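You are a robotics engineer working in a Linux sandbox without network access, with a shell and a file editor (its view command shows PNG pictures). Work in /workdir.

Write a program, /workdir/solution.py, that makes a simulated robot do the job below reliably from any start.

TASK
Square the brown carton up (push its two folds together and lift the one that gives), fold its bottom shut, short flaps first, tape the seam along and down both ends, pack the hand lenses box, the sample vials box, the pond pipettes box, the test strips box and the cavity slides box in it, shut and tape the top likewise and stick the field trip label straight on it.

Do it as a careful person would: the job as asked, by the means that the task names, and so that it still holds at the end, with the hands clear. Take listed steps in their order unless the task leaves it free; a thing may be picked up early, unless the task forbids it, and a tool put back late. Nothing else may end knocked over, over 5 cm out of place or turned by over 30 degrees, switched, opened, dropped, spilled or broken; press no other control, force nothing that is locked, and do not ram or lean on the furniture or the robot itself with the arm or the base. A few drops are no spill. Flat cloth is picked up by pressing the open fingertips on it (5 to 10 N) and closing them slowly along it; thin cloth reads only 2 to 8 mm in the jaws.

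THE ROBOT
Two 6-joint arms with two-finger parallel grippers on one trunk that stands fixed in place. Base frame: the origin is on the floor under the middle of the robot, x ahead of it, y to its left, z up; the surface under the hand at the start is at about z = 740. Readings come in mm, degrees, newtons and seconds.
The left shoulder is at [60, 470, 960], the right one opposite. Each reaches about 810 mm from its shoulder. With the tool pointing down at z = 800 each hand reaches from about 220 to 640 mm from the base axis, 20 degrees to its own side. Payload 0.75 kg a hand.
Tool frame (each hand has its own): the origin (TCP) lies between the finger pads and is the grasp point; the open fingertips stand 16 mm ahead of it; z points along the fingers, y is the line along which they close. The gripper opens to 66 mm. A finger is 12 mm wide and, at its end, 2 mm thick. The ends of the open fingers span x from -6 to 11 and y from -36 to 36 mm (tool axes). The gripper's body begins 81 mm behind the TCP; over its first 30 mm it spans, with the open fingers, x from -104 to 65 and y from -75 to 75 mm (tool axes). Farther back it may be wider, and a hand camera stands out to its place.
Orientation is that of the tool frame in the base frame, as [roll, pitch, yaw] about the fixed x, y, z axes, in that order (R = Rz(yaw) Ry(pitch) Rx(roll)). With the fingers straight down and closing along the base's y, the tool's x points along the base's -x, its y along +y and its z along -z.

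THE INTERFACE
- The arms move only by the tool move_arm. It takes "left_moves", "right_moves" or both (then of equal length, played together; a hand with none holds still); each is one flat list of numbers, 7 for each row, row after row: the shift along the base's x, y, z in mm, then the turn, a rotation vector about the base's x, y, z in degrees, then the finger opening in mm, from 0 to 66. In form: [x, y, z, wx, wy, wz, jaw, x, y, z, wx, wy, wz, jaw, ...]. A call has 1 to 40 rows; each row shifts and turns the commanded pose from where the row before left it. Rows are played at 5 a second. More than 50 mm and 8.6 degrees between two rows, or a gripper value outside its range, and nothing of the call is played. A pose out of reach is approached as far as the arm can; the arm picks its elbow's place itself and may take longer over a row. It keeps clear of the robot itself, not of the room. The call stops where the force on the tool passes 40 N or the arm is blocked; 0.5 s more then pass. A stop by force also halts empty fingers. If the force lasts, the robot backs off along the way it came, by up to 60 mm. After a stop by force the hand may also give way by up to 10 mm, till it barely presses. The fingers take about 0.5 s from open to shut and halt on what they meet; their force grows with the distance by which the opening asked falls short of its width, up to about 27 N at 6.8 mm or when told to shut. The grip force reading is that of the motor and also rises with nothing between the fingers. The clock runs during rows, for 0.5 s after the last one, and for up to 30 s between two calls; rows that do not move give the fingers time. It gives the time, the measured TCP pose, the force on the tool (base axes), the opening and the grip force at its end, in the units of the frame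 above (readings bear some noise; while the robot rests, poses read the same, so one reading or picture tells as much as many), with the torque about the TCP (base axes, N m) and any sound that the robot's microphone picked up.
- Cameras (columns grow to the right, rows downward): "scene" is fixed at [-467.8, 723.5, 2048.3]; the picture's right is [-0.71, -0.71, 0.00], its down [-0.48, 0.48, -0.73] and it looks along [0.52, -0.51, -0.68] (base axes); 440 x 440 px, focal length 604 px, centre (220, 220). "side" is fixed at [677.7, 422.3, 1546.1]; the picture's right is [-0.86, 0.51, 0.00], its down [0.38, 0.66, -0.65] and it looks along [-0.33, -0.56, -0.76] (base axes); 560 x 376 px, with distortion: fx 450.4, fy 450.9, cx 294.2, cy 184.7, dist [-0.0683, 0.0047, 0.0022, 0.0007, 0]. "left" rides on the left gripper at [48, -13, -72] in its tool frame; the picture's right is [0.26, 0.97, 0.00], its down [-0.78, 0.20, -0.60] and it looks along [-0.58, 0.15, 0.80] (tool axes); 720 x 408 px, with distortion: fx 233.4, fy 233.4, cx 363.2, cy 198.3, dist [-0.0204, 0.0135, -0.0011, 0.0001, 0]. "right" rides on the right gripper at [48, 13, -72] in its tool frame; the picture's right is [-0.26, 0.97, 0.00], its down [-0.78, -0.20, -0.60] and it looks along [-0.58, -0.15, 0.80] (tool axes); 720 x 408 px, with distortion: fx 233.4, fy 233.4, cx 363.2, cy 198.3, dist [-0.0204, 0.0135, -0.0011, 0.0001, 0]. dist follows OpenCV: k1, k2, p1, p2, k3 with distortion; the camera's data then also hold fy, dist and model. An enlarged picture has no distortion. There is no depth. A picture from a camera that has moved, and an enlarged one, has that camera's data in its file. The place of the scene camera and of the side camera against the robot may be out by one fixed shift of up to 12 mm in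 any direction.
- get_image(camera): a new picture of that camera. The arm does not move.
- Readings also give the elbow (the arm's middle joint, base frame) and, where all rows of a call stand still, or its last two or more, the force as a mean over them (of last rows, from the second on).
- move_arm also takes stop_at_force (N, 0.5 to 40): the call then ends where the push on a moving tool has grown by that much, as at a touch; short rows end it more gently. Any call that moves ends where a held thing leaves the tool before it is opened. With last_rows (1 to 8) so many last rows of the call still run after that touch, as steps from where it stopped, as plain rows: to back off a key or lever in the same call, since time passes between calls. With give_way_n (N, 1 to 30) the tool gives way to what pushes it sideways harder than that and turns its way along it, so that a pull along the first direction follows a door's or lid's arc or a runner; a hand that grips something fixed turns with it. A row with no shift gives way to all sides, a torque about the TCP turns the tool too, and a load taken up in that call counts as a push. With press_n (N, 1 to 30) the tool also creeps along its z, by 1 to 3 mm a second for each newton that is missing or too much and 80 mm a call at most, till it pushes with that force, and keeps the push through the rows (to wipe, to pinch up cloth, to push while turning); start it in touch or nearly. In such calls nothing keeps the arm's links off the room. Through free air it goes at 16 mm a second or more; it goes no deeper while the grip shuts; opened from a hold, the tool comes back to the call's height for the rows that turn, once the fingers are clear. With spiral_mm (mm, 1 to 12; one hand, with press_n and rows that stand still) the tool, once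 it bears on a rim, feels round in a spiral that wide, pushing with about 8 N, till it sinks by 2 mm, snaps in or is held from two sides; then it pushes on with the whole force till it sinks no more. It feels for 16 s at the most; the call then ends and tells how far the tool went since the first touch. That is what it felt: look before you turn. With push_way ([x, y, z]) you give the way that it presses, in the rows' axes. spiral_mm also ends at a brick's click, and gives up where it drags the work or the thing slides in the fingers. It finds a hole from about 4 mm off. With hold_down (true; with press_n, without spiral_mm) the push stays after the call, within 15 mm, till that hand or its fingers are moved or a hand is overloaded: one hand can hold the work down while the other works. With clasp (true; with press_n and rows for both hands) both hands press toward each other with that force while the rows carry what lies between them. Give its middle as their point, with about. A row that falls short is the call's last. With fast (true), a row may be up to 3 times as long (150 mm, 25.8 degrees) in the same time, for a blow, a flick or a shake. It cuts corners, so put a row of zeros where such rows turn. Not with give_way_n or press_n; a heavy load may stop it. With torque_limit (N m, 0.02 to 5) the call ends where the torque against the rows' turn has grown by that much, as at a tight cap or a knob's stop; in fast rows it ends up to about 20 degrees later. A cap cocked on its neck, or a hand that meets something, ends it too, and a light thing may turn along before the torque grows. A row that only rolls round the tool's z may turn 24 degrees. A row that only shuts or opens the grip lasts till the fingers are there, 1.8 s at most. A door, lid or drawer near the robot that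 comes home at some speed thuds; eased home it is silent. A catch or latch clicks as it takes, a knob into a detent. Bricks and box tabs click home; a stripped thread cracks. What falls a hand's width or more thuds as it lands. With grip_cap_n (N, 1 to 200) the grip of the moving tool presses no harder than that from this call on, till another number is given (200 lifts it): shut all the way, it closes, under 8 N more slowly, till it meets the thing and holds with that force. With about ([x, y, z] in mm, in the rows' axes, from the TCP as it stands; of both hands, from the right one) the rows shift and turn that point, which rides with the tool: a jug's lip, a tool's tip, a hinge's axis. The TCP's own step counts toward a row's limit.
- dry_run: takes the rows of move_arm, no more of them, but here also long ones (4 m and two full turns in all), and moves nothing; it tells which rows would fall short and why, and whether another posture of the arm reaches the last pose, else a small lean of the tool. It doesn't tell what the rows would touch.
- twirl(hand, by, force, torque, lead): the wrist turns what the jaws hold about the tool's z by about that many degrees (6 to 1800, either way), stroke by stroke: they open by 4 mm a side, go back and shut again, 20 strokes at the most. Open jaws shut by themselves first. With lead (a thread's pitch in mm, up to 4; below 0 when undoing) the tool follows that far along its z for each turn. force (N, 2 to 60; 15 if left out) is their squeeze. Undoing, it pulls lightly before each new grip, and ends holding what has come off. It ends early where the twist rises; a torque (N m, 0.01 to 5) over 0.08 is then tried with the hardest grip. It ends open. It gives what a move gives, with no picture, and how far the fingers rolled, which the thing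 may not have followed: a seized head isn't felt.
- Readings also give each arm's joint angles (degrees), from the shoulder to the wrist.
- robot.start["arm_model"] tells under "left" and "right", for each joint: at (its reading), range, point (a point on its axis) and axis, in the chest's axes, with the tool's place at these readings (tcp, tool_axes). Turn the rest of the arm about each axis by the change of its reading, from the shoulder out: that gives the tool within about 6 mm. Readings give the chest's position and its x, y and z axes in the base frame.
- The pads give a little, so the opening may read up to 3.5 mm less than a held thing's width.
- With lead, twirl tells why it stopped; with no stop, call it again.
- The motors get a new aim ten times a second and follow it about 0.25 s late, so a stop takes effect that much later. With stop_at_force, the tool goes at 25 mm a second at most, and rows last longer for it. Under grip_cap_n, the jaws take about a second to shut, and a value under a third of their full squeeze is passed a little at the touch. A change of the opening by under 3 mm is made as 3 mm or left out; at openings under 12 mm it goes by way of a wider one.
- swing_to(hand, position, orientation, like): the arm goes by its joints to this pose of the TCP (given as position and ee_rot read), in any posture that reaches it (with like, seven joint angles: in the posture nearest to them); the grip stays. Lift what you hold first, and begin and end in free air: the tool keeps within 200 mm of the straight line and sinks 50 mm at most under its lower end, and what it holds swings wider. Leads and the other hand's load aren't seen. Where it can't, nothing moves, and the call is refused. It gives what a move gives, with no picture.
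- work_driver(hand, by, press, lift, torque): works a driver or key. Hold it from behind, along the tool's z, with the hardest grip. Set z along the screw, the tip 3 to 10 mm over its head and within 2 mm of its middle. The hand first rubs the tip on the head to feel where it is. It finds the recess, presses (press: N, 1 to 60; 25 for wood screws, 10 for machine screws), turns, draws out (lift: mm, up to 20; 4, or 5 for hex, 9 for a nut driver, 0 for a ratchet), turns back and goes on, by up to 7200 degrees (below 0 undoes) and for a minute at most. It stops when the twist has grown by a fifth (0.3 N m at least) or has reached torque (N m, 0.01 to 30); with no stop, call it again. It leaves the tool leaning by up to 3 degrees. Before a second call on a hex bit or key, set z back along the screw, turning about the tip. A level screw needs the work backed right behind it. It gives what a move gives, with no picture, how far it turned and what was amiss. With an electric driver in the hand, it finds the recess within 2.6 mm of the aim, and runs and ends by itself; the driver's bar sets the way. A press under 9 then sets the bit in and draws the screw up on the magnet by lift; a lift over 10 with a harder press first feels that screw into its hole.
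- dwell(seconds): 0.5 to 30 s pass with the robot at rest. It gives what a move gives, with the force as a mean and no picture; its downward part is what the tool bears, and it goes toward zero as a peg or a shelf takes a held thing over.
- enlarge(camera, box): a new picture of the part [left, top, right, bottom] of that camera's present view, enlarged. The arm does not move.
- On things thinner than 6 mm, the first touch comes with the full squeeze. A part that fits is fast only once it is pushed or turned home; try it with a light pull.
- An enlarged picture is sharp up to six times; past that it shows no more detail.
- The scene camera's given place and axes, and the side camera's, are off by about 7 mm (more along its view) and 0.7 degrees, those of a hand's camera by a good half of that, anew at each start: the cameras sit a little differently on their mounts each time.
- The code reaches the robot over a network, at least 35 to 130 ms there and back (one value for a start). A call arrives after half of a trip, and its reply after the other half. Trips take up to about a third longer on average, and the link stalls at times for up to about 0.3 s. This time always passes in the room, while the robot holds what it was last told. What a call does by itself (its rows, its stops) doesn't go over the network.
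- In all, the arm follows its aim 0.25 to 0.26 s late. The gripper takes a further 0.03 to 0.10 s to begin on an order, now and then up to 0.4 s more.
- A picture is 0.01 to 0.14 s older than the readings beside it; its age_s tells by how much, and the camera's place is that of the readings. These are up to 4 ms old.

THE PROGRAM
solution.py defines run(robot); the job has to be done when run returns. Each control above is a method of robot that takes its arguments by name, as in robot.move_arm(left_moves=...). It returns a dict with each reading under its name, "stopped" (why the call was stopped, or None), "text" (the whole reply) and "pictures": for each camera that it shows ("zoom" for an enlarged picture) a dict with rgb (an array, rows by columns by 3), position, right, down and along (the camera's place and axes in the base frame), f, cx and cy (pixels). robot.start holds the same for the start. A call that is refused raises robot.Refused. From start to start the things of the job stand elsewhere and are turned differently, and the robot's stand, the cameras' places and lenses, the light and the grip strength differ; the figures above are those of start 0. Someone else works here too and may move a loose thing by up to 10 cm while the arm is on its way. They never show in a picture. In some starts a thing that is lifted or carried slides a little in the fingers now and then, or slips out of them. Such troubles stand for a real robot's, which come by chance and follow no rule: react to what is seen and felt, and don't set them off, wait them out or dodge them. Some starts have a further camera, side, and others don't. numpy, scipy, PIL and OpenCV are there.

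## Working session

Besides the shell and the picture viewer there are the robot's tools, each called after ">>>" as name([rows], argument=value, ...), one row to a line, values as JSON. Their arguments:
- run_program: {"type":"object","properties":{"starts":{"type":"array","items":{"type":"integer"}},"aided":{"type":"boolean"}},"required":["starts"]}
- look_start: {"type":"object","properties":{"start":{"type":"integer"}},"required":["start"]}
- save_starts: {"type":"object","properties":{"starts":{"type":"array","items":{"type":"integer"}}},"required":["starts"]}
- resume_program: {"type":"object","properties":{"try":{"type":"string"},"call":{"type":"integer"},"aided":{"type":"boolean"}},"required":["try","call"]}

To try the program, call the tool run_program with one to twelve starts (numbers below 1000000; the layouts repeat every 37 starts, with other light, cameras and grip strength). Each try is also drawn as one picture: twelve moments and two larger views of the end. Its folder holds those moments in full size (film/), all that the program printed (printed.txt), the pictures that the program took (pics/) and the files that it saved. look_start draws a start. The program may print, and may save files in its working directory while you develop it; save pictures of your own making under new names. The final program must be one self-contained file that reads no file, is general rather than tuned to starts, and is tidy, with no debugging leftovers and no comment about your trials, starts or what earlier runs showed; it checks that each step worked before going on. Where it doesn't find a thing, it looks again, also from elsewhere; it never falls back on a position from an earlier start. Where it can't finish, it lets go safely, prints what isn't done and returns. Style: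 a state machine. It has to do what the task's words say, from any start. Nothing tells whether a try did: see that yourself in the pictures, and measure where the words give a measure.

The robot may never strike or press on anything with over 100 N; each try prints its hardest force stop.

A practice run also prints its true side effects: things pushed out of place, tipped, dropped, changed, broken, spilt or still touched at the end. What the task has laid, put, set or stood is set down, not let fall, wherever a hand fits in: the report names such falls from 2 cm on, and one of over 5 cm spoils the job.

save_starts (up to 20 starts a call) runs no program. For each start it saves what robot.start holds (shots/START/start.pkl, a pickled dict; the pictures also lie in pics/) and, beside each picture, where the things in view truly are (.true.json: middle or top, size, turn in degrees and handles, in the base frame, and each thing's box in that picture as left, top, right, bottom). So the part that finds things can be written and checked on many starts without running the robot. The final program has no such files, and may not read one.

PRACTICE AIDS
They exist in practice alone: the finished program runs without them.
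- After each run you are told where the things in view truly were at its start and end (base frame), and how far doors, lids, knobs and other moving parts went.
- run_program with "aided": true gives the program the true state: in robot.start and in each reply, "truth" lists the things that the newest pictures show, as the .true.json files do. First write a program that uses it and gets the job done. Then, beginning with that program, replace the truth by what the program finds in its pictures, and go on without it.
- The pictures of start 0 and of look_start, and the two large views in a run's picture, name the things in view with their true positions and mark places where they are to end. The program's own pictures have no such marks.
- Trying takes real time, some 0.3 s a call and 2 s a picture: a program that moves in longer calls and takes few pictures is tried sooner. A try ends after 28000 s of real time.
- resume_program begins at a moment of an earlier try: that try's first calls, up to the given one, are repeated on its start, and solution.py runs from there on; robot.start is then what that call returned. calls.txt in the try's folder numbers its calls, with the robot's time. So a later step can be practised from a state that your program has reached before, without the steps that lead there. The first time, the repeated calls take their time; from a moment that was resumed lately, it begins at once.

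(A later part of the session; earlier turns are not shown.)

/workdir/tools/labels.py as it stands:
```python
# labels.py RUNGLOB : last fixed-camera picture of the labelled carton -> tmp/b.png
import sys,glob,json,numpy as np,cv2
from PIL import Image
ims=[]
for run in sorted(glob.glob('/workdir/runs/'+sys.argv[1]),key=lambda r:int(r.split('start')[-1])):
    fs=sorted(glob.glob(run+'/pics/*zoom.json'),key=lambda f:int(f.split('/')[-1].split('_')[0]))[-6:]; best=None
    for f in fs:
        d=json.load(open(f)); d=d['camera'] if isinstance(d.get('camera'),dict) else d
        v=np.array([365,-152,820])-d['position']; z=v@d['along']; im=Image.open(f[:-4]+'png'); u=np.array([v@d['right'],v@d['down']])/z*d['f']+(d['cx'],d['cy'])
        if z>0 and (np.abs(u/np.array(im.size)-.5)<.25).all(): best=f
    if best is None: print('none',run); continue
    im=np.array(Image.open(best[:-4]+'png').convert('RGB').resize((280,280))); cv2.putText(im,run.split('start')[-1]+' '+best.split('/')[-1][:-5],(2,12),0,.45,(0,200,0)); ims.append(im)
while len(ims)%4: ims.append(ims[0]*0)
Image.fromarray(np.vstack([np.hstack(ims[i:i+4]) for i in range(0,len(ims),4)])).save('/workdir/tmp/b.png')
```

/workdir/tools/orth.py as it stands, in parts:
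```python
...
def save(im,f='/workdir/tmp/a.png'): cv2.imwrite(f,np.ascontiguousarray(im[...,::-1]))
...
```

>>> run_program(starts=[866216,420704,545692,948108,901526,753638,146173,675533,412945,897808,173893,301178])

```text
start 866216: the program ran to its end; ended at 1356 s after 957 calls; force stops 0; side effects: none; picture: runs/178_start866216/film.png
truly, at the start (base frame, mm): brown carton middle [371.0, -153.0, 743.0], turned -73.0 degrees; hand lenses box middle [351.0, 74.0, 756.0], turned -146.0 degrees; brown carton inside top [333.0, -164.0, 815.0], turned -73.0 degrees; sample vials box middle [476.0, 155.0, 757.0], turned -154.0 degrees; pond pipettes box middle [451.0, 321.0, 754.0], turned -28.0 degrees; test strips box middle [287.0, 205.0, 753.0], turned -30.0 degrees; cavity slides box middle [600.0, 100.0, 751.0], turned 0.0 degrees; field trip label middle [548.0, -73.0, 815.0], turned -93.0 degrees; brown carton left wall middle [361.0, -119.0, 750.0], turned to 2.0 degrees (shut 90.0, open 0.0); brown carton back wall middle [412.0, -287.0, 752.0], turned to 178.0 degrees (shut 90.0, open 0.0); brown carton left bottom flap middle [287.0, -141.0, 750.0], turned to 0.0 degrees (shut 90.0, open 0.0); brown carton front bottom flap middle [293.0, -176.0, 743.0], turned to 0.0 degrees (shut 90.0, open 0.0); brown carton back bottom flap middle [334.0, -310.0, 752.0], turned to 0.0 degrees (shut 90.0, open 0.0); brown carton left top flap middle [435.0, -97.0, 750.0], turned to 0.0 degrees (shut 90.0, open 0.0); brown carton front top flap middle [449.0, -129.0, 743.0], turned to 0.0 degrees (shut 90.0, open 0.0); brown carton back top flap middle [490.0, -263.0, 752.0], turned to 0.0 degrees (shut 90.0, open 0.0)
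truly, at the end (base frame, mm): brown carton middle [434.0, -148.0, 789.0], turned -92.0 degrees; hand lenses box middle [366.0, -112.0, 764.0], turned 179.0 degrees; brown carton inside top [362.0, -146.0, 749.0], turned -92.0 degrees; sample vials box middle [363.0, -182.0, 765.0], turned 179.0 degrees; pond pipettes box middle [360.0, -145.0, 796.0], turned -3.0 degrees; test strips box middle [347.0, -93.0, 794.0], turned 180.0 degrees; cavity slides box middle [345.0, -200.0, 794.0], turned 179.0 degrees; field trip label middle [394.0, -148.0, 837.0], turned -2.0 degrees; brown carton right top flap middle [358.0, -220.0, 831.0], turned to 89.8 degrees (shut 90.0, open 0.0); brown carton back top flap middle [326.0, -151.0, 834.0], turned to 90.2 degrees (shut 90.0, open 0.0); brown carton right wall middle [359.0, -256.0, 789.0], turned to 87.3 degrees (shut 90.0, open 0.0); brown carton back wall middle [290.0, -150.0, 789.0], turned to 92.7 degrees (shut 90.0, open 0.0); brown carton front top flap middle [398.0, -147.0, 834.0], turned to 90.1 degrees (shut 90.0, open 0.0); brown carton left top flap middle [366.0, -78.0, 831.0], turned to 89.8 degrees (shut 90.0, open 0.0); brown carton back bottom flap middle [326.0, -151.0, 743.0], turned to 90.0 degrees (shut 90.0, open 0.0); brown carton front bottom flap middle [398.0, -147.0, 743.0], turned to 90.0 degrees (shut 90.0, open 0.0)
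truly, parts that move: brown carton left wall turns from 90 (shut) to 0 (open) degrees: 2 at the start, 2 to 135 on the way, 87.3 at the end; brown carton back wall turns from 90 (shut) to 0 (open) degrees: 178 at the start, 45 to 178 on the way, 92.7 at the end; brown carton left bottom flap turns from 90 (shut) to 0 (open) degrees: 0 at the start, -2.7 to 104.6 on the way, 89.7 at the end; brown carton front bottom flap turns from 90 (shut) to 0 (open) degrees: 0 at the start, -2.4 to 90.4 on the way, 90 at the end; brown carton back bottom flap turns from 90 (shut) to 0 (open) degrees: 0 at the start, -9.4 to 90.1 on the way, 90 at the end; brown carton left top flap turns from 90 (shut) to 0 (open) degrees: 0 at the start, -59.3 to 108.8 on the way, 89.8 at the end; brown carton front top flap turns from 90 (shut) to 0 (open) degrees: 0 at the start, -101.2 to 90.1 on the way, 90.1 at the end; brown carton back top flap turns from 90 (shut) to 0 (open) degrees: 0 at the start, -74.1 to 90.4 on the way, 90.2 at the end
clear_site: a move fell short: stopped in row 5 (left hand): the held thing left the tool; the commanded pose is now the measured one
pack_boxes: a move fell short: stopped in row 5 (right hand): the held thing left the tool; the commanded pose is now the measured one
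The job is done.

start 420704: the program ran to its end; ended at 1197 s after 847 calls; force stops 0; side effects: none; picture: runs/178_start420704/film.png
truly, at the start (base frame, mm): brown carton middle [336.0, -183.0, 743.0], turned -87.0 degrees; hand lenses box middle [561.0, 188.0, 756.0], turned 69.0 degrees; brown carton inside top [297.0, -185.0, 815.0], turned -87.0 degrees; sample vials box middle [441.0, 94.0, 757.0], turned -130.0 degrees; pond pipettes box middle [420.0, 205.0, 754.0], turned -37.0 degrees; test strips box middle [276.0, 224.0, 753.0], turned 71.0 degrees; cavity slides box middle [327.0, 83.0, 751.0], turned -161.0 degrees; field trip label middle [647.0, -103.0, 815.0], turned -77.0 degrees; brown carton left wall middle [334.0, -148.0, 750.0], turned to 2.0 degrees (shut 90.0, open 0.0); brown carton front top flap middle [417.0, -178.0, 743.0], turned to 0.0 degrees (shut 90.0, open 0.0); brown carton left top flap middle [411.0, -143.0, 750.0], turned to 0.0 degrees (shut 90.0, open 0.0); brown carton back wall middle [345.0, -323.0, 752.0], turned to 178.0 degrees (shut 90.0, open 0.0); brown carton front bottom flap middle [255.0, -188.0, 743.0], turned to 0.0 degrees (shut 90.0, open 0.0); brown carton left bottom flap middle [257.0, -153.0, 750.0], turned to 0.0 degrees (shut 90.0, open 0.0); brown carton back top flap middle [426.0, -318.0, 752.0], turned to 0.0 degrees (shut 90.0, open 0.0); brown carton back bottom flap middle [264.0, -328.0, 752.0], turned to 0.0 degrees (shut 90.0, open 0.0)
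truly, at the end (base frame, mm): brown carton middle [424.0, -158.0, 789.0], turned -95.0 degrees; hand lenses box middle [356.0, -117.0, 764.0], turned 175.0 degrees; brown carton inside top [353.0, -152.0, 749.0], turned -95.0 degrees; sample vials box middle [351.0, -186.0, 765.0], turned 176.0 degrees; pond pipettes box middle [349.0, -156.0, 796.0], turned -6.0 degrees; test strips box middle [343.0, -103.0, 794.0], turned 175.0 degrees; field trip label middle [386.0, -157.0, 836.0], turned -4.0 degrees; brown carton right top flap middle [345.0, -226.0, 831.0], turned to 89.9 degrees (shut 90.0, open 0.0); red tape gun middle [480.0, -548.0, 769.0], turned 1.0 degrees; brown carton right wall middle [344.0, -262.0, 789.0], turned to 87.2 degrees (shut 90.0, open 0.0); brown carton back top flap middle [316.0, -156.0, 834.0], turned to 90.1 degrees (shut 90.0, open 0.0); brown carton front top flap middle [389.0, -155.0, 834.0], turned to 90.2 degrees (shut 90.0, open 0.0)
truly, parts that move: brown carton left wall turns from 90 (shut) to 0 (open) degrees: 2 at the start, 2 to 135 on the way, 87.2 at the end; brown carton front top flap turns from 90 (shut) to 0 (open) degrees: 0 at the start, -97.1 to 90.2 on the way, 90.2 at the end; brown carton left top flap turns from 90 (shut) to 0 (open) degrees: 0 at the start, -60.2 to 109.1 on the way, 89.9 at the end; brown carton back wall turns from 90 (shut) to 0 (open) degrees: 178 at the start, 45 to 178 on the way, 92.8 at the end; brown carton front bottom flap turns from 90 (shut) to 0 (open) degrees: 0 at the start, -3.4 to 90.4 on the way, 90 at the end; brown carton left bottom flap turns from 90 (shut) to 0 (open) degrees: 0 at the start, -1.9 to 104.3 on the way, 89.7 at the end; brown carton back top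 flap turns from 90 (shut) to 0 (open) degrees: 0 at the start, -53.9 to 90.3 on the way, 90.1 at the end; brown carton back bottom flap turns from 90 (shut) to 0 (open) degrees: 0 at the start, -7.8 to 90.3 on the way, 90 at the end
clear_site: a move fell short: stopped in row 6 (left hand): the held thing left the tool; the commanded pose is now the measured one
The job is done.

start 545692: the program ran to its end; ended at 1241 s after 930 calls; force stops 0; side effects: none; picture: runs/178_start545692/film.png
truly, at the start (base frame, mm): brown carton middle [469.0, -143.0, 743.0], turned -76.0 degrees; hand lenses box middle [455.0, 65.0, 756.0], turned 73.0 degrees; brown carton inside top [431.0, -153.0, 815.0], turned -76.0 degrees; sample vials box middle [407.0, 191.0, 757.0], turned -102.0 degrees; pond pipettes box middle [648.0, 90.0, 754.0], turned -134.0 degrees; test strips box middle [357.0, 71.0, 753.0], turned -47.0 degrees; cavity slides box middle [529.0, 150.0, 751.0], turned 174.0 degrees; field trip label middle [663.0, -109.0, 815.0], turned -89.0 degrees; brown carton back bottom flap middle [425.0, -299.0, 752.0], turned to 0.0 degrees (shut 90.0, open 0.0); brown carton front bottom flap middle [390.0, -164.0, 743.0], turned to 0.0 degrees (shut 90.0, open 0.0); brown carton left bottom flap middle [385.0, -129.0, 750.0], turned to 0.0 degrees (shut 90.0, open 0.0); brown carton back wall middle [504.0, -279.0, 752.0], turned to 178.0 degrees (shut 90.0, open 0.0); brown carton left wall middle [460.0, -109.0, 750.0], turned to 2.0 degrees (shut 90.0, open 0.0); brown carton back top flap middle [583.0, -259.0, 752.0], turned to 0.0 degrees (shut 90.0, open 0.0); brown carton left top flap middle [535.0, -90.0, 750.0],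 turned to 0.0 degrees (shut 90.0, open 0.0); brown carton front top flap middle [548.0, -123.0, 743.0], turned to 0.0 degrees (shut 90.0, open 0.0)
truly, at the end (base frame, mm): brown carton middle [442.0, -173.0, 789.0], turned -93.0 degrees; hand lenses box middle [376.0, -131.0, 765.0], turned 177.0 degrees; brown carton inside top [370.0, -169.0, 749.0], turned -93.0 degrees; sample vials box middle [371.0, -204.0, 765.0], turned 178.0 degrees; pond pipettes box middle [368.0, -173.0, 796.0], turned 177.0 degrees; test strips box middle [360.0, -120.0, 794.0], turned -3.0 degrees; field trip label middle [403.0, -171.0, 837.0], turned -3.0 degrees; brown carton right top flap middle [366.0, -244.0, 831.0], turned to 89.9 degrees (shut 90.0, open 0.0); brown carton right wall middle [365.0, -279.0, 789.0], turned to 87.2 degrees (shut 90.0, open 0.0); red tape gun middle [535.0, -521.0, 769.0], turned 11.0 degrees; brown carton back top flap middle [334.0, -174.0, 834.0], turned to 90.2 degrees (shut 90.0, open 0.0); brown carton front top flap middle [406.0, -171.0, 834.0], turned to 90.2 degrees (shut 90.0, open 0.0); brown carton right bottom flap middle [366.0, -244.0, 747.0], turned to 89.7 degrees (shut 90.0, open 0.0); brown carton back wall middle [298.0, -173.0, 789.0], turned to 92.8 degrees (shut 90.0, open 0.0)
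truly, parts that move: brown carton back bottom flap turns from 90 (shut) to 0 (open) degrees: 0 at the start, -9.9 to 90.3 on the way, 90 at the end; brown carton front bottom flap turns from 90 (shut) to 0 (open) degrees: 0 at the start, -4.7 to 90.3 on the way, 90 at the end; brown carton left bottom flap turns from 90 (shut) to 0 (open) degrees: 0 at the start, -1.7 to 104.2 on the way, 89.7 at the end; brown carton back wall turns from 90 (shut) to 0 (open) degrees: 178 at the start, 45 to 178 on the way, 92.8 at the end; brown carton left wall turns from 90 (shut) to 0 (open) degrees: 2 at the start, 2 to 135 on the way, 87.2 at the end; brown carton back top flap turns from 90 (shut) to 0 (open) degrees: 0 at the start, -67.1 to 90.3 on the way, 90.2 at the end; brown carton left top flap turns from 90 (shut) to 0 (open) degrees: 0 at the start, -58.8 to 108.9 on the way, 89.9 at the end; brown carton front top flap turns from 90 (shut) to 0 (open) degrees: 0 at the start, -95.3 to 90.3 on the way, 90.2 at the end
clear_site: the fingers land on the pond pipettes box
The job is done.

start 948108: the program ran to its end; ended at 1465 s after 1007 calls; force stops 0; side effects: none; picture: runs/178_start948108/film.png
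truly, at the start (base frame, mm): brown carton middle [331.0, -160.0, 743.0], turned -66.0 degrees; hand lenses box middle [274.0, 91.0, 756.0], turned 119.0 degrees; brown carton inside top [295.0, -176.0, 815.0], turned -66.0 degrees; sample vials box middle [497.0, 127.0, 757.0], turned 102.0 degrees; pond pipettes box middle [317.0, 188.0, 754.0], turned -4.0 degrees; test strips box middle [247.0, 304.0, 753.0], turned 0.0 degrees; cavity slides box middle [407.0, 80.0, 751.0], turned -101.0 degrees; field trip label middle [603.0, -97.0, 815.0], turned -59.0 degrees; brown carton back wall middle [388.0, -288.0, 752.0], turned to 178.0 degrees (shut 90.0, open 0.0); brown carton left wall middle [317.0, -128.0, 750.0], turned to 2.0 degrees (shut 90.0, open 0.0); brown carton front top flap middle [406.0, -127.0, 743.0], turned to 0.0 degrees (shut 90.0, open 0.0); brown carton back top flap middle [462.0, -255.0, 752.0], turned to 0.0 degrees (shut 90.0, open 0.0); brown carton left top flap middle [388.0, -97.0, 750.0], turned to 0.0 degrees (shut 90.0, open 0.0); brown carton front bottom flap middle [257.0, -193.0, 743.0], turned to 0.0 degrees (shut 90.0, open 0.0); brown carton left bottom flap middle [246.0, -159.0, 750.0], turned to 0.0 degrees (shut 90.0, open 0.0); brown carton back bottom flap middle [314.0, -321.0, 752.0], turned to 0.0 degrees (shut 90.0, open 0.0)
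truly, at the end (base frame, mm): brown carton middle [438.0, -155.0, 789.0], turned -94.0 degrees; hand lenses box middle [368.0, -115.0, 764.0], turned 178.0 degrees; brown carton inside top [366.0, -150.0, 749.0], turned -94.0 degrees; sample vials box middle [364.0, -185.0, 765.0], turned 177.0 degrees; pond pipettes box middle [360.0, -150.0, 796.0], turned 178.0 degrees; test strips box middle [352.0, -99.0, 794.0], turned 177.0 degrees; cavity slides box middle [344.0, -206.0, 794.0], turned 177.0 degrees; field trip label middle [397.0, -155.0, 837.0], turned -3.0 degrees; red tape gun middle [347.0, -550.0, 769.0], turned 12.0 degrees; brown carton right top flap middle [360.0, -224.0, 831.0], turned to 89.8 degrees (shut 90.0, open 0.0); brown carton right wall middle [359.0, -260.0, 789.0], turned to 87.2 degrees (shut 90.0, open 0.0); brown carton back top flap middle [330.0, -154.0, 834.0], turned to 90.1 degrees (shut 90.0, open 0.0); brown carton front top flap middle [402.0, -152.0, 835.0], turned to 90.0 degrees (shut 90.0, open 0.0); carton leaflet middle [663.0, -450.0, 873.0], turned -83.0 degrees; brown carton back wall middle [294.0, -152.0, 789.0], turned to 92.8 degrees (shut 90.0, open 0.0)
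truly, parts that move: brown carton back wall turns from 90 (shut) to 0 (open) degrees: 178 at the start, 45 to 178 on the way, 92.8 at the end; brown carton left wall turns from 90 (shut) to 0 (open) degrees: 2 at the start, 2 to 135 on the way, 87.2 at the end; brown carton front top flap turns from 90 (shut) to 0 (open) degrees: 0 at the start, -95.9 to 90.3 on the way, 90 at the end; brown carton back top flap turns from 90 (shut) to 0 (open) degrees: 0 at the start, -63.6 to 90.3 on the way, 90.1 at the end; brown carton left top flap turns from 90 (shut) to 0 (open) degrees: 0 at the start, -57.5 to 109.2 on the way, 89.8 at the end; brown carton front bottom flap turns from 90 (shut) to 0 (open) degrees: 0 at the start, -3.6 to 90.4 on the way, 90 at the end; brown carton left bottom flap turns from 90 (shut) to 0 (open) degrees: 0 at the start, 0 to 104.2 on the way, 89.7 at the end; brown carton back bottom flap turns from 90 (shut) to 0 (open) degrees: 0 at the start, -6.4 to 90.2 on the way, 90 at the end
check_tape: there is no tape on the left wall
The job is done.

start 901526: the program ran to its end; ended at 1197 s after 844 calls; force stops 0; side effects: none; picture: runs/178_start901526/film.png
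truly, at the start (base frame, mm): brown carton middle [363.0, -167.0, 743.0], turned -118.0 degrees; hand lenses box middle [294.0, 125.0, 756.0], turned 173.0 degrees; brown carton inside top [328.0, -148.0, 815.0], turned -118.0 degrees; sample vials box middle [587.0, 192.0, 757.0], turned 113.0 degrees; pond pipettes box middle [318.0, 249.0, 754.0], turned -74.0 degrees; test strips box middle [502.0, 106.0, 753.0], turned -4.0 degrees; cavity slides box middle [415.0, 109.0, 751.0], turned -78.0 degrees; field trip label middle [611.0, -61.0, 815.0], turned -94.0 degrees; brown carton left wall middle [379.0, -136.0, 750.0], turned to 2.0 degrees (shut 90.0, open 0.0); brown carton left top flap middle [448.0, -172.0, 750.0], turned to 0.0 degrees (shut 90.0, open 0.0); brown carton front top flap middle [435.0, -205.0, 743.0], turned to 0.0 degrees (shut 90.0, open 0.0); brown carton back wall middle [298.0, -291.0, 752.0], turned to 178.0 degrees (shut 90.0, open 0.0); brown carton left bottom flap middle [311.0, -100.0, 750.0], turned to 0.0 degrees (shut 90.0, open 0.0); brown carton front bottom flap middle [291.0, -129.0, 743.0], turned to 0.0 degrees (shut 90.0, open 0.0); brown carton back top flap middle [370.0, -328.0, 752.0], turned to 0.0 degrees (shut 90.0, open 0.0); brown carton back bottom flap middle [226.0, -253.0, 752.0], turned to 0.0 degrees (shut 90.0, open 0.0)
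truly, at the end (base frame, mm): brown carton middle [428.0, -155.0, 789.0], turned -93.0 degrees; brown carton inside top [356.0, -151.0, 749.0], turned -93.0 degrees; sample vials box middle [353.0, -185.0, 765.0], turned -4.0 degrees; pond pipettes box middle [349.0, -153.0, 796.0], turned 175.0 degrees; test strips box middle [342.0, -101.0, 794.0], turned 176.0 degrees; cavity slides box middle [336.0, -206.0, 794.0], turned 176.0 degrees; field trip label middle [387.0, -156.0, 837.0], turned -3.0 degrees; red tape gun middle [423.0, -526.0, 769.0], turned 15.0 degrees; brown carton right top flap middle [350.0, -225.0, 831.0], turned to 89.8 degrees (shut 90.0, open 0.0); brown carton right wall middle [350.0, -261.0, 789.0], turned to 87.2 degrees (shut 90.0, open 0.0); brown carton back top flap middle [320.0, -155.0, 834.0], turned to 90.1 degrees (shut 90.0, open 0.0); brown carton front top flap middle [392.0, -153.0, 835.0], turned to 89.8 degrees (shut 90.0, open 0.0)
truly, parts that move: brown carton left wall turns from 90 (shut) to 0 (open) degrees: 2 at the start, 2 to 135 on the way, 87.2 at the end; brown carton left top flap turns from 90 (shut) to 0 (open) degrees: 0 at the start, -56.1 to 109.1 on the way, 89.8 at the end; brown carton front top flap turns from 90 (shut) to 0 (open) degrees: 0 at the start, -93.7 to 89.8 on the way, 89.8 at the end; brown carton back wall turns from 90 (shut) to 0 (open) degrees: 178 at the start, 45 to 178 on the way, 92.8 at the end; brown carton left bottom flap turns from 90 (shut) to 0 (open) degrees: 0 at the start, -0.7 to 109.5 on the way, 89.7 at the end; brown carton front bottom flap turns from 90 (shut) to 0 (open) degrees: 0 at the start, -1.9 to 90.4 on the way, 90 at the end; brown carton back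 top flap turns from 90 (shut) to 0 (open) degrees: 0 at the start, -63.4 to 90.3 on the way, 90.1 at the end; brown carton back bottom flap turns from 90 (shut) to 0 (open) degrees: 0 at the start, -7.5 to 90 on the way, 90 at the end
The job is done.

start 753638: the program ran to its end; ended at 1172 s after 830 calls; force stops 0; side effects: none; picture: runs/178_start753638/film.png
truly, at the start (base frame, mm): brown carton middle [283.0, -213.0, 743.0], turned -81.0 degrees; hand lenses box middle [444.0, 207.0, 756.0], turned -114.0 degrees; brown carton inside top [244.0, -219.0, 815.0], turned -81.0 degrees; sample vials box middle [544.0, 71.0, 757.0], turned 55.0 degrees; pond pipettes box middle [551.0, -41.0, 754.0], turned 9.0 degrees; test strips box middle [308.0, 209.0, 753.0], turned -145.0 degrees; cavity slides box middle [376.0, 47.0, 751.0], turned -45.0 degrees; field trip label middle [571.0, -150.0, 815.0], turned -95.0 degrees; brown carton left top flap middle [354.0, -166.0, 750.0], turned to 0.0 degrees (shut 90.0, open 0.0); brown carton front top flap middle [364.0, -200.0, 743.0], turned to 0.0 degrees (shut 90.0, open 0.0); brown carton left wall middle [278.0, -178.0, 750.0], turned to 2.0 degrees (shut 90.0, open 0.0); brown carton back top flap middle [386.0, -338.0, 752.0], turned to 0.0 degrees (shut 90.0, open 0.0); brown carton back wall middle [306.0, -351.0, 752.0], turned to 178.0 degrees (shut 90.0, open 0.0); brown carton left bottom flap middle [201.0, -190.0, 750.0], turned to 0.0 degrees (shut 90.0, open 0.0); brown carton front bottom flap middle [203.0, -226.0, 743.0], turned to 0.0 degrees (shut 90.0, open 0.0); brown carton back bottom flap middle [225.0, -364.0, 752.0], turned to 0.0 degrees (shut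 90.0, open 0.0)
truly, at the end (base frame, mm): brown carton middle [434.0, -163.0, 789.0], turned -96.0 degrees; brown carton inside top [362.0, -156.0, 749.0], turned -96.0 degrees; sample vials box middle [362.0, -195.0, 765.0], turned 175.0 degrees; pond pipettes box middle [361.0, -158.0, 793.0], turned 174.0 degrees; test strips box middle [355.0, -106.0, 794.0], turned 173.0 degrees; cavity slides box middle [344.0, -214.0, 794.0], turned 174.0 degrees; field trip label middle [393.0, -157.0, 837.0], turned -6.0 degrees; red tape gun middle [390.0, -600.0, 769.0], turned 4.0 degrees; brown carton right top flap middle [354.0, -229.0, 831.0], turned to 89.9 degrees (shut 90.0, open 0.0); brown carton right wall middle [351.0, -265.0, 789.0], turned to 87.5 degrees (shut 90.0, open 0.0); brown carton back top flap middle [326.0, -158.0, 834.0], turned to 90.2 degrees (shut 90.0, open 0.0); brown carton front top flap middle [398.0, -159.0, 834.0], turned to 90.2 degrees (shut 90.0, open 0.0); carton leaflet middle [674.0, -518.0, 873.0], turned -87.0 degrees
truly, parts that move: brown carton left top flap turns from 90 (shut) to 0 (open) degrees: 0 at the start, -61.6 to 109.1 on the way, 89.9 at the end; brown carton front top flap turns from 90 (shut) to 0 (open) degrees: 0 at the start, -100.1 to 90.2 on the way, 90.2 at the end; brown carton left wall turns from 90 (shut) to 0 (open) degrees: 2 at the start, 2 to 135 on the way, 87.5 at the end; brown carton back top flap turns from 90 (shut) to 0 (open) degrees: 0 at the start, -62.3 to 90.3 on the way, 90.2 at the end; brown carton back wall turns from 90 (shut) to 0 (open) degrees: 178 at the start, 45 to 178 on the way, 92.5 at the end; brown carton left bottom flap turns from 90 (shut) to 0 (open) degrees: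 0 at the start, 0 to 106.4 on the way, 89.7 at the end; brown carton front bottom flap turns from 90 (shut) to 0 (open) degrees: 0 at the start, -6.2 to 90.4 on the way, 90 at the end; brown carton back bottom flap turns from 90 (shut) to 0 (open) degrees: 0 at the start, -10.2 to 90 on the way, 90 at the end
The job is done.

start 146173: the program ran to its end; ended at 1165 s after 863 calls; force stops 0; side effects: none; picture: runs/178_start146173/film.png
truly, at the start (base frame, mm): brown carton middle [355.0, -166.0, 743.0], turned -62.0 degrees; hand lenses box middle [252.0, 51.0, 756.0], turned 36.0 degrees; brown carton inside top [320.0, -184.0, 815.0], turned -62.0 degrees; sample vials box middle [533.0, 204.0, 757.0], turned -11.0 degrees; pond pipettes box middle [386.0, 285.0, 754.0], turned -41.0 degrees; test strips box middle [253.0, 236.0, 753.0], turned 8.0 degrees; cavity slides box middle [357.0, 166.0, 751.0], turned 56.0 degrees; field trip label middle [591.0, 15.0, 815.0], turned -88.0 degrees; brown carton left wall middle [339.0, -134.0, 750.0], turned to 2.0 degrees (shut 90.0, open 0.0); brown carton left bottom flap middle [270.0, -170.0, 750.0], turned to 0.0 degrees (shut 90.0, open 0.0); brown carton left top flap middle [407.0, -99.0, 750.0], turned to 0.0 degrees (shut 90.0, open 0.0); brown carton front bottom flap middle [283.0, -203.0, 743.0], turned to 0.0 degrees (shut 90.0, open 0.0); brown carton front top flap middle [427.0, -128.0, 743.0], turned to 0.0 degrees (shut 90.0, open 0.0); brown carton back wall middle [420.0, -290.0, 752.0], turned to 178.0 degrees (shut 90.0, open 0.0); brown carton back bottom flap middle [348.0, -327.0, 752.0], turned to 0.0 degrees (shut 90.0, open 0.0); brown carton back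 top flap middle [492.0, -252.0, 752.0], turned to 0.0 degrees (shut 90.0, open 0.0)
truly, at the end (base frame, mm): brown carton middle [446.0, -158.0, 789.0], turned -93.0 degrees; hand lenses box middle [375.0, -112.0, 765.0], turned 176.0 degrees; brown carton inside top [375.0, -153.0, 749.0], turned -93.0 degrees; sample vials box middle [373.0, -182.0, 765.0], turned 177.0 degrees; pond pipettes box middle [373.0, -156.0, 793.0], turned 176.0 degrees; test strips box middle [364.0, -106.0, 794.0], turned 177.0 degrees; cavity slides box middle [359.0, -201.0, 795.0], turned 177.0 degrees; field trip label middle [406.0, -153.0, 836.0], turned -3.0 degrees; brown carton right top flap middle [369.0, -227.0, 831.0], turned to 90.0 degrees (shut 90.0, open 0.0); brown carton back top flap middle [338.0, -156.0, 834.0], turned to 90.2 degrees (shut 90.0, open 0.0); brown carton right wall middle [368.0, -263.0, 789.0], turned to 87.9 degrees (shut 90.0, open 0.0); brown carton front top flap middle [411.0, -156.0, 834.0], turned to 90.3 degrees (shut 90.0, open 0.0); brown carton back wall middle [303.0, -154.0, 789.0], turned to 92.1 degrees (shut 90.0, open 0.0); brown carton left top flap middle [380.0, -85.0, 831.0], turned to 90.0 degrees (shut 90.0, open 0.0); brown carton right bottom flap middle [369.0, -227.0, 747.0], turned to 89.7 degrees (shut 90.0, open 0.0); brown carton back bottom flap middle [338.0, -156.0, 743.0], turned to 90.0 degrees (shut 90.0, open 0.0)
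truly, parts that move: brown carton left wall turns from 90 (shut) to 0 (open) degrees: 2 at the start, 2 to 135 on the way, 87.9 at the end; brown carton left bottom flap turns from 90 (shut) to 0 (open) degrees: 0 at the start, 0 to 107.4 on the way, 89.7 at the end; brown carton left top flap turns from 90 (shut) to 0 (open) degrees: 0 at the start, -62 to 109 on the way, 90 at the end; brown carton front bottom flap turns from 90 (shut) to 0 (open) degrees: 0 at the start, -4.6 to 90.4 on the way, 90 at the end; brown carton front top flap turns from 90 (shut) to 0 (open) degrees: 0 at the start, -101.7 to 90.3 on the way, 90.3 at the end; brown carton back wall turns from 90 (shut) to 0 (open) degrees: 178 at the start, 45 to 178 on the way, 92.1 at the end; brown carton back bottom flap turns from 90 (shut) to 0 (open) degrees: 0 at the start, -10.5 to 90.2 on the way, 90 at the end; brown carton back top flap turns from 90 (shut) to 0 (open) degrees: 0 at the start, -74.8 to 90.3 on the way, 90.2 at the end
pack_boxes: the hand lenses box is not where it was
The job is done.

start 675533: the program ran to its end; ended at 1334 s after 935 calls; force stops 0; side effects: none; picture: runs/178_start675533/film.png
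truly, at the start (base frame, mm): brown carton middle [365.0, -126.0, 743.0], turned -98.0 degrees; hand lenses box middle [345.0, 168.0, 756.0], turned -35.0 degrees; brown carton inside top [325.0, -121.0, 815.0], turned -98.0 degrees; sample vials box middle [367.0, 62.0, 758.0], turned 82.0 degrees; pond pipettes box middle [400.0, 298.0, 754.0], turned 165.0 degrees; test strips box middle [228.0, 116.0, 753.0], turned -122.0 degrees; cavity slides box middle [550.0, 163.0, 751.0], turned 166.0 degrees; field trip label middle [555.0, -47.0, 815.0], turned -96.0 degrees; brown carton left wall middle [370.0, -92.0, 750.0], turned to 2.0 degrees (shut 90.0, open 0.0); brown carton left bottom flap middle [293.0, -80.0, 750.0], turned to 0.0 degrees (shut 90.0, open 0.0); brown carton front bottom flap middle [284.0, -114.0, 743.0], turned to 0.0 degrees (shut 90.0, open 0.0); brown carton left top flap middle [446.0, -103.0, 750.0], turned to 0.0 degrees (shut 90.0, open 0.0); brown carton back wall middle [344.0, -265.0, 752.0], turned to 178.0 degrees (shut 90.0, open 0.0); brown carton front top flap middle [445.0, -138.0, 743.0], turned to 0.0 degrees (shut 90.0, open 0.0); brown carton back bottom flap middle [264.0, -253.0, 752.0], turned to 0.0 degrees (shut 90.0, open 0.0); brown carton back top flap middle [425.0, -277.0, 752.0], turned to 0.0 degrees (shut 90.0, open 0.0)
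truly, at the end (base frame, mm): brown carton middle [435.0, -147.0, 789.0], turned -93.0 degrees; hand lenses box middle [370.0, -106.0, 765.0], turned -4.0 degrees; brown carton inside top [363.0, -143.0, 749.0], turned -93.0 degrees; sample vials box middle [365.0, -175.0, 765.0], turned 177.0 degrees; pond pipettes box middle [360.0, -149.0, 793.0], turned 176.0 degrees; test strips box middle [355.0, -99.0, 794.0], turned 177.0 degrees; cavity slides box middle [347.0, -193.0, 795.0], turned -4.0 degrees; field trip label middle [394.0, -147.0, 837.0], turned -3.0 degrees; red tape gun middle [381.0, -520.0, 769.0], turned 14.0 degrees; brown carton right top flap middle [358.0, -218.0, 831.0], turned to 89.8 degrees (shut 90.0, open 0.0); brown carton right wall middle [358.0, -253.0, 789.0], turned to 87.2 degrees (shut 90.0, open 0.0); brown carton back top flap middle [327.0, -148.0, 834.0], turned to 90.2 degrees (shut 90.0, open 0.0); brown carton front top flap middle [399.0, -145.0, 835.0], turned to 90.1 degrees (shut 90.0, open 0.0)
truly, parts that move: brown carton left wall turns from 90 (shut) to 0 (open) degrees: 2 at the start, 2 to 135 on the way, 87.2 at the end; brown carton left bottom flap turns from 90 (shut) to 0 (open) degrees: 0 at the start, 0 to 105.4 on the way, 89.7 at the end; brown carton front bottom flap turns from 90 (shut) to 0 (open) degrees: 0 at the start, -3.2 to 90.4 on the way, 90 at the end; brown carton left top flap turns from 90 (shut) to 0 (open) degrees: 0 at the start, -59.6 to 108.9 on the way, 89.8 at the end; brown carton back wall turns from 90 (shut) to 0 (open) degrees: 178 at the start, 45 to 178 on the way, 92.8 at the end; brown carton front top flap turns from 90 (shut) to 0 (open) degrees: 0 at the start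, -96.2 to 90.1 on the way, 90.1 at the end; brown carton back bottom flap turns from 90 (shut) to 0 (open) degrees: 0 at the start, -8 to 90.1 on the way, 90 at the end; brown carton back top flap turns from 90 (shut) to 0 (open) degrees: 0 at the start, -74.8 to 90.3 on the way, 90.2 at the end
open_carton: the fold has not given, and the carton has moved
The job is done.

start 412945: the program ran to its end; ended at 1280 s after 942 calls; force stops 0; side effects: none; picture: runs/178_start412945/film.png
truly, at the start (base frame, mm): hand lenses box middle [351.0, -2.0, 756.0], turned 72.0 degrees; brown carton inside top [424.0, -258.0, 815.0], turned -106.0 degrees; sample vials box middle [351.0, 176.0, 757.0], turned 8.0 degrees; pond pipettes box middle [631.0, 123.0, 754.0], turned -35.0 degrees; test strips box middle [464.0, 130.0, 753.0], turned -8.0 degrees; cavity slides box middle [461.0, 50.0, 751.0], turned 169.0 degrees; field trip label middle [685.0, -141.0, 815.0], turned -119.0 degrees; brown carton back wall middle [424.0, -403.0, 752.0], turned to 178.0 degrees (shut 90.0, open 0.0); brown carton back bottom flap middle [346.0, -381.0, 752.0], turned to 0.0 degrees (shut 90.0, open 0.0); brown carton right wall middle [415.0, -437.0, 746.0], turned to 2.0 degrees (shut 90.0, open 0.0); brown carton back top flap middle [503.0, -425.0, 752.0], turned to 0.0 degrees (shut 90.0, open 0.0); brown carton right bottom flap middle [340.0, -416.0, 746.0], turned to -0.0 degrees (shut 90.0, open 0.0); brown carton right top flap middle [489.0, -458.0, 746.0], turned to -0.0 degrees (shut 90.0, open 0.0); brown carton front bottom flap middle [383.0, -247.0, 743.0], turned to 0.0 degrees (shut 90.0, open 0.0); brown carton left wall middle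 [471.0, -235.0, 750.0], turned to 2.0 degrees (shut 90.0, open 0.0); brown carton left bottom flap middle [397.0, -214.0, 750.0], turned to 0.0 degrees (shut 90.0, open 0.0)
truly, at the end (base frame, mm): brown carton middle [436.0, -165.0, 789.0], turned -92.0 degrees; hand lenses box middle [364.0, -121.0, 765.0], turned 178.0 degrees; brown carton inside top [365.0, -162.0, 749.0], turned -92.0 degrees; sample vials box middle [361.0, -191.0, 765.0], turned 177.0 degrees; pond pipettes box middle [355.0, -159.0, 795.0], turned 168.0 degrees; test strips box middle [350.0, -107.0, 794.0], turned 178.0 degrees; cavity slides box middle [344.0, -212.0, 794.0], turned 170.0 degrees; field trip label middle [397.0, -163.0, 836.0], turned -3.0 degrees; brown carton right top flap middle [361.0, -236.0, 831.0], turned to 89.9 degrees (shut 90.0, open 0.0); brown carton right wall middle [361.0, -271.0, 789.0], turned to 88.3 degrees (shut 90.0, open 0.0); brown carton back top flap middle [328.0, -165.0, 834.0], turned to 90.2 degrees (shut 90.0, open 0.0); brown carton front top flap middle [401.0, -164.0, 834.0], turned to 90.3 degrees (shut 90.0, open 0.0); brown carton back wall middle [293.0, -164.0, 789.0], turned to 91.7 degrees (shut 90.0, open 0.0); red tape gun middle [569.0, -619.0, 769.0], turned 7.0 degrees
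truly, parts that move: brown carton back wall turns from 90 (shut) to 0 (open) degrees: 178 at the start, 45 to 178 on the way, 91.7 at the end; brown carton back bottom flap turns from 90 (shut) to 0 (open) degrees: 0 at the start, -8.4 to 90.2 on the way, 90 at the end; brown carton right wall turns from 90 (shut) to 0 (open) degrees: 2 at the start, 2 to 135 on the way, 88.3 at the end; brown carton back top flap turns from 90 (shut) to 0 (open) degrees: 0 at the start, -69.6 to 91 on the way, 90.2 at the end; brown carton right bottom flap turns from 90 (shut) to 0 (open) degrees: -0 at the start, -0 to 111.7 on the way, 89.7 at the end; brown carton right top flap turns from 90 (shut) to 0 (open) degrees: -0 at the start, -79 to 106.3 on the way, 89.9 at the end; brown carton front bottom flap turns from 90 (shut) to 0 (open) degrees: 0 at the start, -1.7 to 90.4 on the way, 90 at the end; brown carton left wall turns from 90 (shut) to 0 (open) degrees: 2 at the start, 2 to 135 on the way, 88.3 at the end
pack_boxes: the right hand cannot take the cavity slides box
The job is done.

start 897808: the program ran to its end; ended at 1190 s after 855 calls; force stops 0; side effects: none; picture: runs/178_start897808/film.png
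truly, at the start (base frame, mm): brown carton middle [352.0, -262.0, 743.0], turned -100.0 degrees; hand lenses box middle [301.0, 65.0, 756.0], turned 169.0 degrees; brown carton inside top [313.0, -256.0, 815.0], turned -100.0 degrees; sample vials box middle [374.0, -25.0, 757.0], turned -18.0 degrees; pond pipettes box middle [400.0, 89.0, 754.0], turned -89.0 degrees; test strips box middle [520.0, 184.0, 753.0], turned 179.0 degrees; cavity slides box middle [500.0, 88.0, 751.0], turned 158.0 degrees; field trip label middle [635.0, -134.0, 815.0], turned -106.0 degrees; brown carton left wall middle [358.0, -228.0, 750.0], turned to 2.0 degrees (shut 90.0, open 0.0); brown carton left bottom flap middle [281.0, -215.0, 750.0], turned to 0.0 degrees (shut 90.0, open 0.0); brown carton front bottom flap middle [271.0, -249.0, 743.0], turned to 0.0 degrees (shut 90.0, open 0.0); brown carton left top flap middle [434.0, -241.0, 750.0], turned to 0.0 degrees (shut 90.0, open 0.0); brown carton front top flap middle [432.0, -276.0, 743.0], turned to 0.0 degrees (shut 90.0, open 0.0); brown carton back wall middle [328.0, -400.0, 752.0], turned to 178.0 degrees (shut 90.0, open 0.0); brown carton back bottom flap middle [248.0, -386.0, 752.0], turned to 0.0 degrees (shut 90.0, open 0.0); brown carton back top flap middle [408.0, -414.0, 752.0], turned to 0.0 degrees (shut 90.0, open 0.0)
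truly, at the end (base frame, mm): brown carton middle [436.0, -173.0, 789.0], turned -98.0 degrees; hand lenses box middle [374.0, -132.0, 764.0], turned 172.0 degrees; brown carton inside top [365.0, -163.0, 749.0], turned -98.0 degrees; sample vials box middle [368.0, -200.0, 765.0], turned 172.0 degrees; pond pipettes box middle [368.0, -168.0, 796.0], turned 171.0 degrees; test strips box middle [360.0, -114.0, 794.0], turned 173.0 degrees; cavity slides box middle [345.0, -221.0, 794.0], turned 173.0 degrees; field trip label middle [396.0, -170.0, 836.0], turned -8.0 degrees; brown carton right top flap middle [353.0, -237.0, 831.0], turned to 90.0 degrees (shut 90.0, open 0.0); brown carton right wall middle [350.0, -272.0, 789.0], turned to 87.2 degrees (shut 90.0, open 0.0); red tape gun middle [491.0, -625.0, 769.0], turned 11.0 degrees; brown carton back top flap middle [328.0, -165.0, 834.0], turned to 90.2 degrees (shut 90.0, open 0.0); brown carton front top flap middle [401.0, -168.0, 834.0], turned to 90.3 degrees (shut 90.0, open 0.0); brown carton back wall middle [293.0, -160.0, 789.0], turned to 92.8 degrees (shut 90.0, open 0.0)
truly, parts that move: brown carton left wall turns from 90 (shut) to 0 (open) degrees: 2 at the start, 2 to 135 on the way, 87.2 at the end; brown carton left bottom flap turns from 90 (shut) to 0 (open) degrees: 0 at the start, -1.4 to 104.7 on the way, 89.7 at the end; brown carton front bottom flap turns from 90 (shut) to 0 (open) degrees: 0 at the start, -2.9 to 90.3 on the way, 90 at the end; brown carton left top flap turns from 90 (shut) to 0 (open) degrees: 0 at the start, -60.4 to 108.9 on the way, 90 at the end; brown carton front top flap turns from 90 (shut) to 0 (open) degrees: 0 at the start, -99.7 to 90.4 on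 the way, 90.3 at the end; brown carton back wall turns from 90 (shut) to 0 (open) degrees: 178 at the start, 45 to 178 on the way, 92.8 at the end; brown carton back bottom flap turns from 90 (shut) to 0 (open) degrees: 0 at the start, -7.7 to 90.3 on the way, 90 at the end; brown carton back top flap turns from 90 (shut) to 0 (open) degrees: 0 at the start, -73.7 to 90.3 on the way, 90.2 at the end
The job is done.

start 173893: the program ran to its end; ended at 1167 s after 851 calls; force stops 0; side effects: none; picture: runs/178_start173893/film.png
truly, at the start (base frame, mm): brown carton middle [357.0, -175.0, 743.0], turned -87.0 degrees; hand lenses box middle [272.0, 85.0, 756.0], turned -9.0 degrees; brown carton inside top [318.0, -177.0, 815.0], turned -87.0 degrees; sample vials box middle [627.0, 66.0, 757.0], turned 126.0 degrees; pond pipettes box middle [300.0, 239.0, 754.0], turned -38.0 degrees; test strips box middle [539.0, 254.0, 753.0], turned -17.0 degrees; cavity slides box middle [485.0, 101.0, 751.0], turned 116.0 degrees; field trip label middle [625.0, -70.0, 815.0], turned -111.0 degrees; brown carton back wall middle [365.0, -314.0, 752.0], turned to 178.0 degrees (shut 90.0, open 0.0); brown carton back bottom flap middle [284.0, -319.0, 752.0], turned to 0.0 degrees (shut 90.0, open 0.0); brown carton left wall middle [355.0, -140.0, 750.0], turned to 2.0 degrees (shut 90.0, open 0.0); brown carton front bottom flap middle [276.0, -179.0, 743.0], turned to 0.0 degrees (shut 90.0, open 0.0); brown carton back top flap middle [446.0, -310.0, 752.0], turned to 0.0 degrees (shut 90.0, open 0.0); brown carton right wall middle [367.0, -350.0, 746.0], turned to 2.0 degrees (shut 90.0, open 0.0); brown carton left bottom flap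 middle [278.0, -144.0, 750.0], turned to 0.0 degrees (shut 90.0, open 0.0); brown carton left top flap middle [433.0, -135.0, 750.0], turned to 0.0 degrees (shut 90.0, open 0.0)
truly, at the end (base frame, mm): brown carton middle [438.0, -145.0, 789.0], turned -91.0 degrees; hand lenses box middle [370.0, -105.0, 765.0], turned 179.0 degrees; brown carton inside top [366.0, -143.0, 749.0], turned -91.0 degrees; sample vials box middle [365.0, -177.0, 765.0], turned -180.0 degrees; pond pipettes box middle [361.0, -143.0, 796.0], turned -3.0 degrees; test strips box middle [354.0, -89.0, 794.0], turned -1.0 degrees; cavity slides box middle [350.0, -197.0, 794.0], turned -1.0 degrees; field trip label middle [333.0, -144.0, 836.0], turned 179.0 degrees; red tape gun middle [459.0, -530.0, 769.0], turned 12.0 degrees; brown carton right top flap middle [363.0, -217.0, 831.0], turned to 90.0 degrees (shut 90.0, open 0.0); brown carton right wall middle [364.0, -252.0, 789.0], turned to 87.8 degrees (shut 90.0, open 0.0); brown carton back top flap middle [330.0, -147.0, 834.0], turned to 90.3 degrees (shut 90.0, open 0.0); brown carton front top flap middle [402.0, -144.0, 834.0], turned to 90.2 degrees (shut 90.0, open 0.0); brown carton right bottom flap middle [363.0, -217.0, 747.0], turned to 89.7 degrees (shut 90.0, open 0.0)
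truly, parts that move: brown carton back wall turns from 90 (shut) to 0 (open) degrees: 178 at the start, 45 to 178 on the way, 92.2 at the end; brown carton back bottom flap turns from 90 (shut) to 0 (open) degrees: 0 at the start, -9 to 90.1 on the way, 90 at the end; brown carton left wall turns from 90 (shut) to 0 (open) degrees: 2 at the start, 2 to 135 on the way, 87.8 at the end; brown carton front bottom flap turns from 90 (shut) to 0 (open) degrees: 0 at the start, -1.4 to 90.4 on the way, 90 at the end; brown carton back top flap turns from 90 (shut) to 0 (open) degrees: 0 at the start, -74.1 to 90.3 on the way, 90.3 at the end; brown carton right wall turns from 90 (shut) to 0 (open) degrees: 2 at the start, 2 to 135 on the way, 87.8 at the end; brown carton left bottom flap turns from 90 (shut) to 0 (open) degrees: 0 at the start, 0 to 102.2 on the way, 89.7 at the end; brown carton left top flap turns from 90 (shut) to 0 (open) degrees: 0 at the start, -60.1 to 109.2 on the way, 90 at the end
The job is done.

start 301178: the program ran to its end; ended at 1206 s after 897 calls; force stops 0; side effects: none; picture: runs/178_start301178/film.png
truly, at the start (base frame, mm): brown carton middle [371.0, -199.0, 743.0], turned -82.0 degrees; hand lenses box middle [399.0, 181.0, 756.0], turned 137.0 degrees; brown carton inside top [331.0, -204.0, 815.0], turned -82.0 degrees; sample vials box middle [381.0, 29.0, 757.0], turned -22.0 degrees; pond pipettes box middle [527.0, 25.0, 754.0], turned 15.0 degrees; test strips box middle [287.0, 149.0, 753.0], turned 126.0 degrees; cavity slides box middle [267.0, 38.0, 751.0], turned -146.0 degrees; field trip label middle [595.0, -118.0, 815.0], turned -74.0 degrees; brown carton back wall middle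 [389.0, -338.0, 752.0], turned to 178.0 degrees (shut 90.0, open 0.0); brown carton back top flap middle [470.0, -327.0, 752.0], turned to 0.0 degrees (shut 90.0, open 0.0); brown carton right wall middle [394.0, -373.0, 746.0], turned to 2.0 degrees (shut 90.0, open 0.0); brown carton back bottom flap middle [309.0, -349.0, 752.0], turned to 0.0 degrees (shut 90.0, open 0.0); brown carton right top flap middle [471.0, -362.0, 746.0], turned to -0.0 degrees (shut 90.0, open 0.0); brown carton front top flap middle [451.0, -188.0, 743.0], turned to 0.0 degrees (shut 90.0, open 0.0); brown carton left wall middle [366.0, -164.0, 750.0], turned to 2.0 degrees (shut 90.0, open 0.0); brown carton left top flap middle [443.0, -154.0, 750.0], turned to 0.0 degrees (shut 90.0, open 0.0)
truly, at the end (base frame, mm): brown carton middle [435.0, -162.0, 789.0], turned -94.0 degrees; hand lenses box middle [366.0, -118.0, 765.0], turned 176.0 degrees; brown carton inside top [363.0, -157.0, 749.0], turned -94.0 degrees; sample vials box middle [362.0, -186.0, 765.0], turned 177.0 degrees; pond pipettes box middle [359.0, -155.0, 795.0], turned 177.0 degrees; test strips box middle [352.0, -105.0, 794.0], turned 176.0 degrees; cavity slides box middle [342.0, -203.0, 794.0], turned 176.0 degrees; field trip label middle [393.0, -160.0, 837.0], turned -5.0 degrees; red tape gun middle [348.0, -619.0, 769.0], turned 12.0 degrees; brown carton right top flap middle [356.0, -231.0, 831.0], turned to 89.8 degrees (shut 90.0, open 0.0); brown carton right wall middle [355.0, -267.0, 789.0], turned to 87.2 degrees (shut 90.0, open 0.0); brown carton back top flap middle [327.0, -161.0, 834.0], turned to 90.1 degrees (shut 90.0, open 0.0); brown carton front top flap middle [399.0, -160.0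, 835.0], turned to 89.9 degrees (shut 90.0, open 0.0); brown carton right bottom flap middle [356.0, -231.0, 747.0], turned to 89.7 degrees (shut 90.0, open 0.0); brown carton back wall middle [291.0, -158.0, 789.0], turned to 92.8 degrees (shut 90.0, open 0.0)
truly, parts that move: brown carton back wall turns from 90 (shut) to 0 (open) degrees: 178 at the start, 45 to 178 on the way, 92.8 at the end; brown carton back top flap turns from 90 (shut) to 0 (open) degrees: 0 at the start, -62.7 to 90.3 on the way, 90.1 at the end; brown carton right wall turns from 90 (shut) to 0 (open) degrees: 2 at the start, 2 to 135 on the way, 87.2 at the end; brown carton back bottom flap turns from 90 (shut) to 0 (open) degrees: 0 at the start, -9.4 to 90 on the way, 90 at the end; brown carton right top flap turns from 90 (shut) to 0 (open) degrees: -0 at the start, -74.6 to 106.2 on the way, 89.8 at the end; brown carton front top flap turns from 90 (shut) to 0 (open) degrees: 0 at the start, -94.9 to 89.9 on the way, 89.9 at the end; brown carton left wall turns from 90 (shut) to 0 (open) degrees: 2 at the start, 2 to 135 on the way, 87.2 at the end; brown carton left top flap turns from 90 (shut) to 0 (open) degrees: 0 at the start, -52.4 to 109.1 on the way, 89.8 at the end
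The job is done.
```

```bash
cd /workdir && cmp solution.py old/final_178.py && python3 tools/ends.py '178_*' ; python3 tools/labels.py '178_*'; python3 -c "
from PIL import Image
im=Image.open('tmp/a.png'); w,h=im.size; H=(h//218+1)//2*218
o=Image.new('RGB',(2*w,H)); o.paste(im.crop((0,0,w,H)),(0,0)); o.paste(im.crop((0,H,w,h)),(w,0)); o.thumbnail((1900,1400)); o.save('tmp/a.png')"
```

```text
25
```

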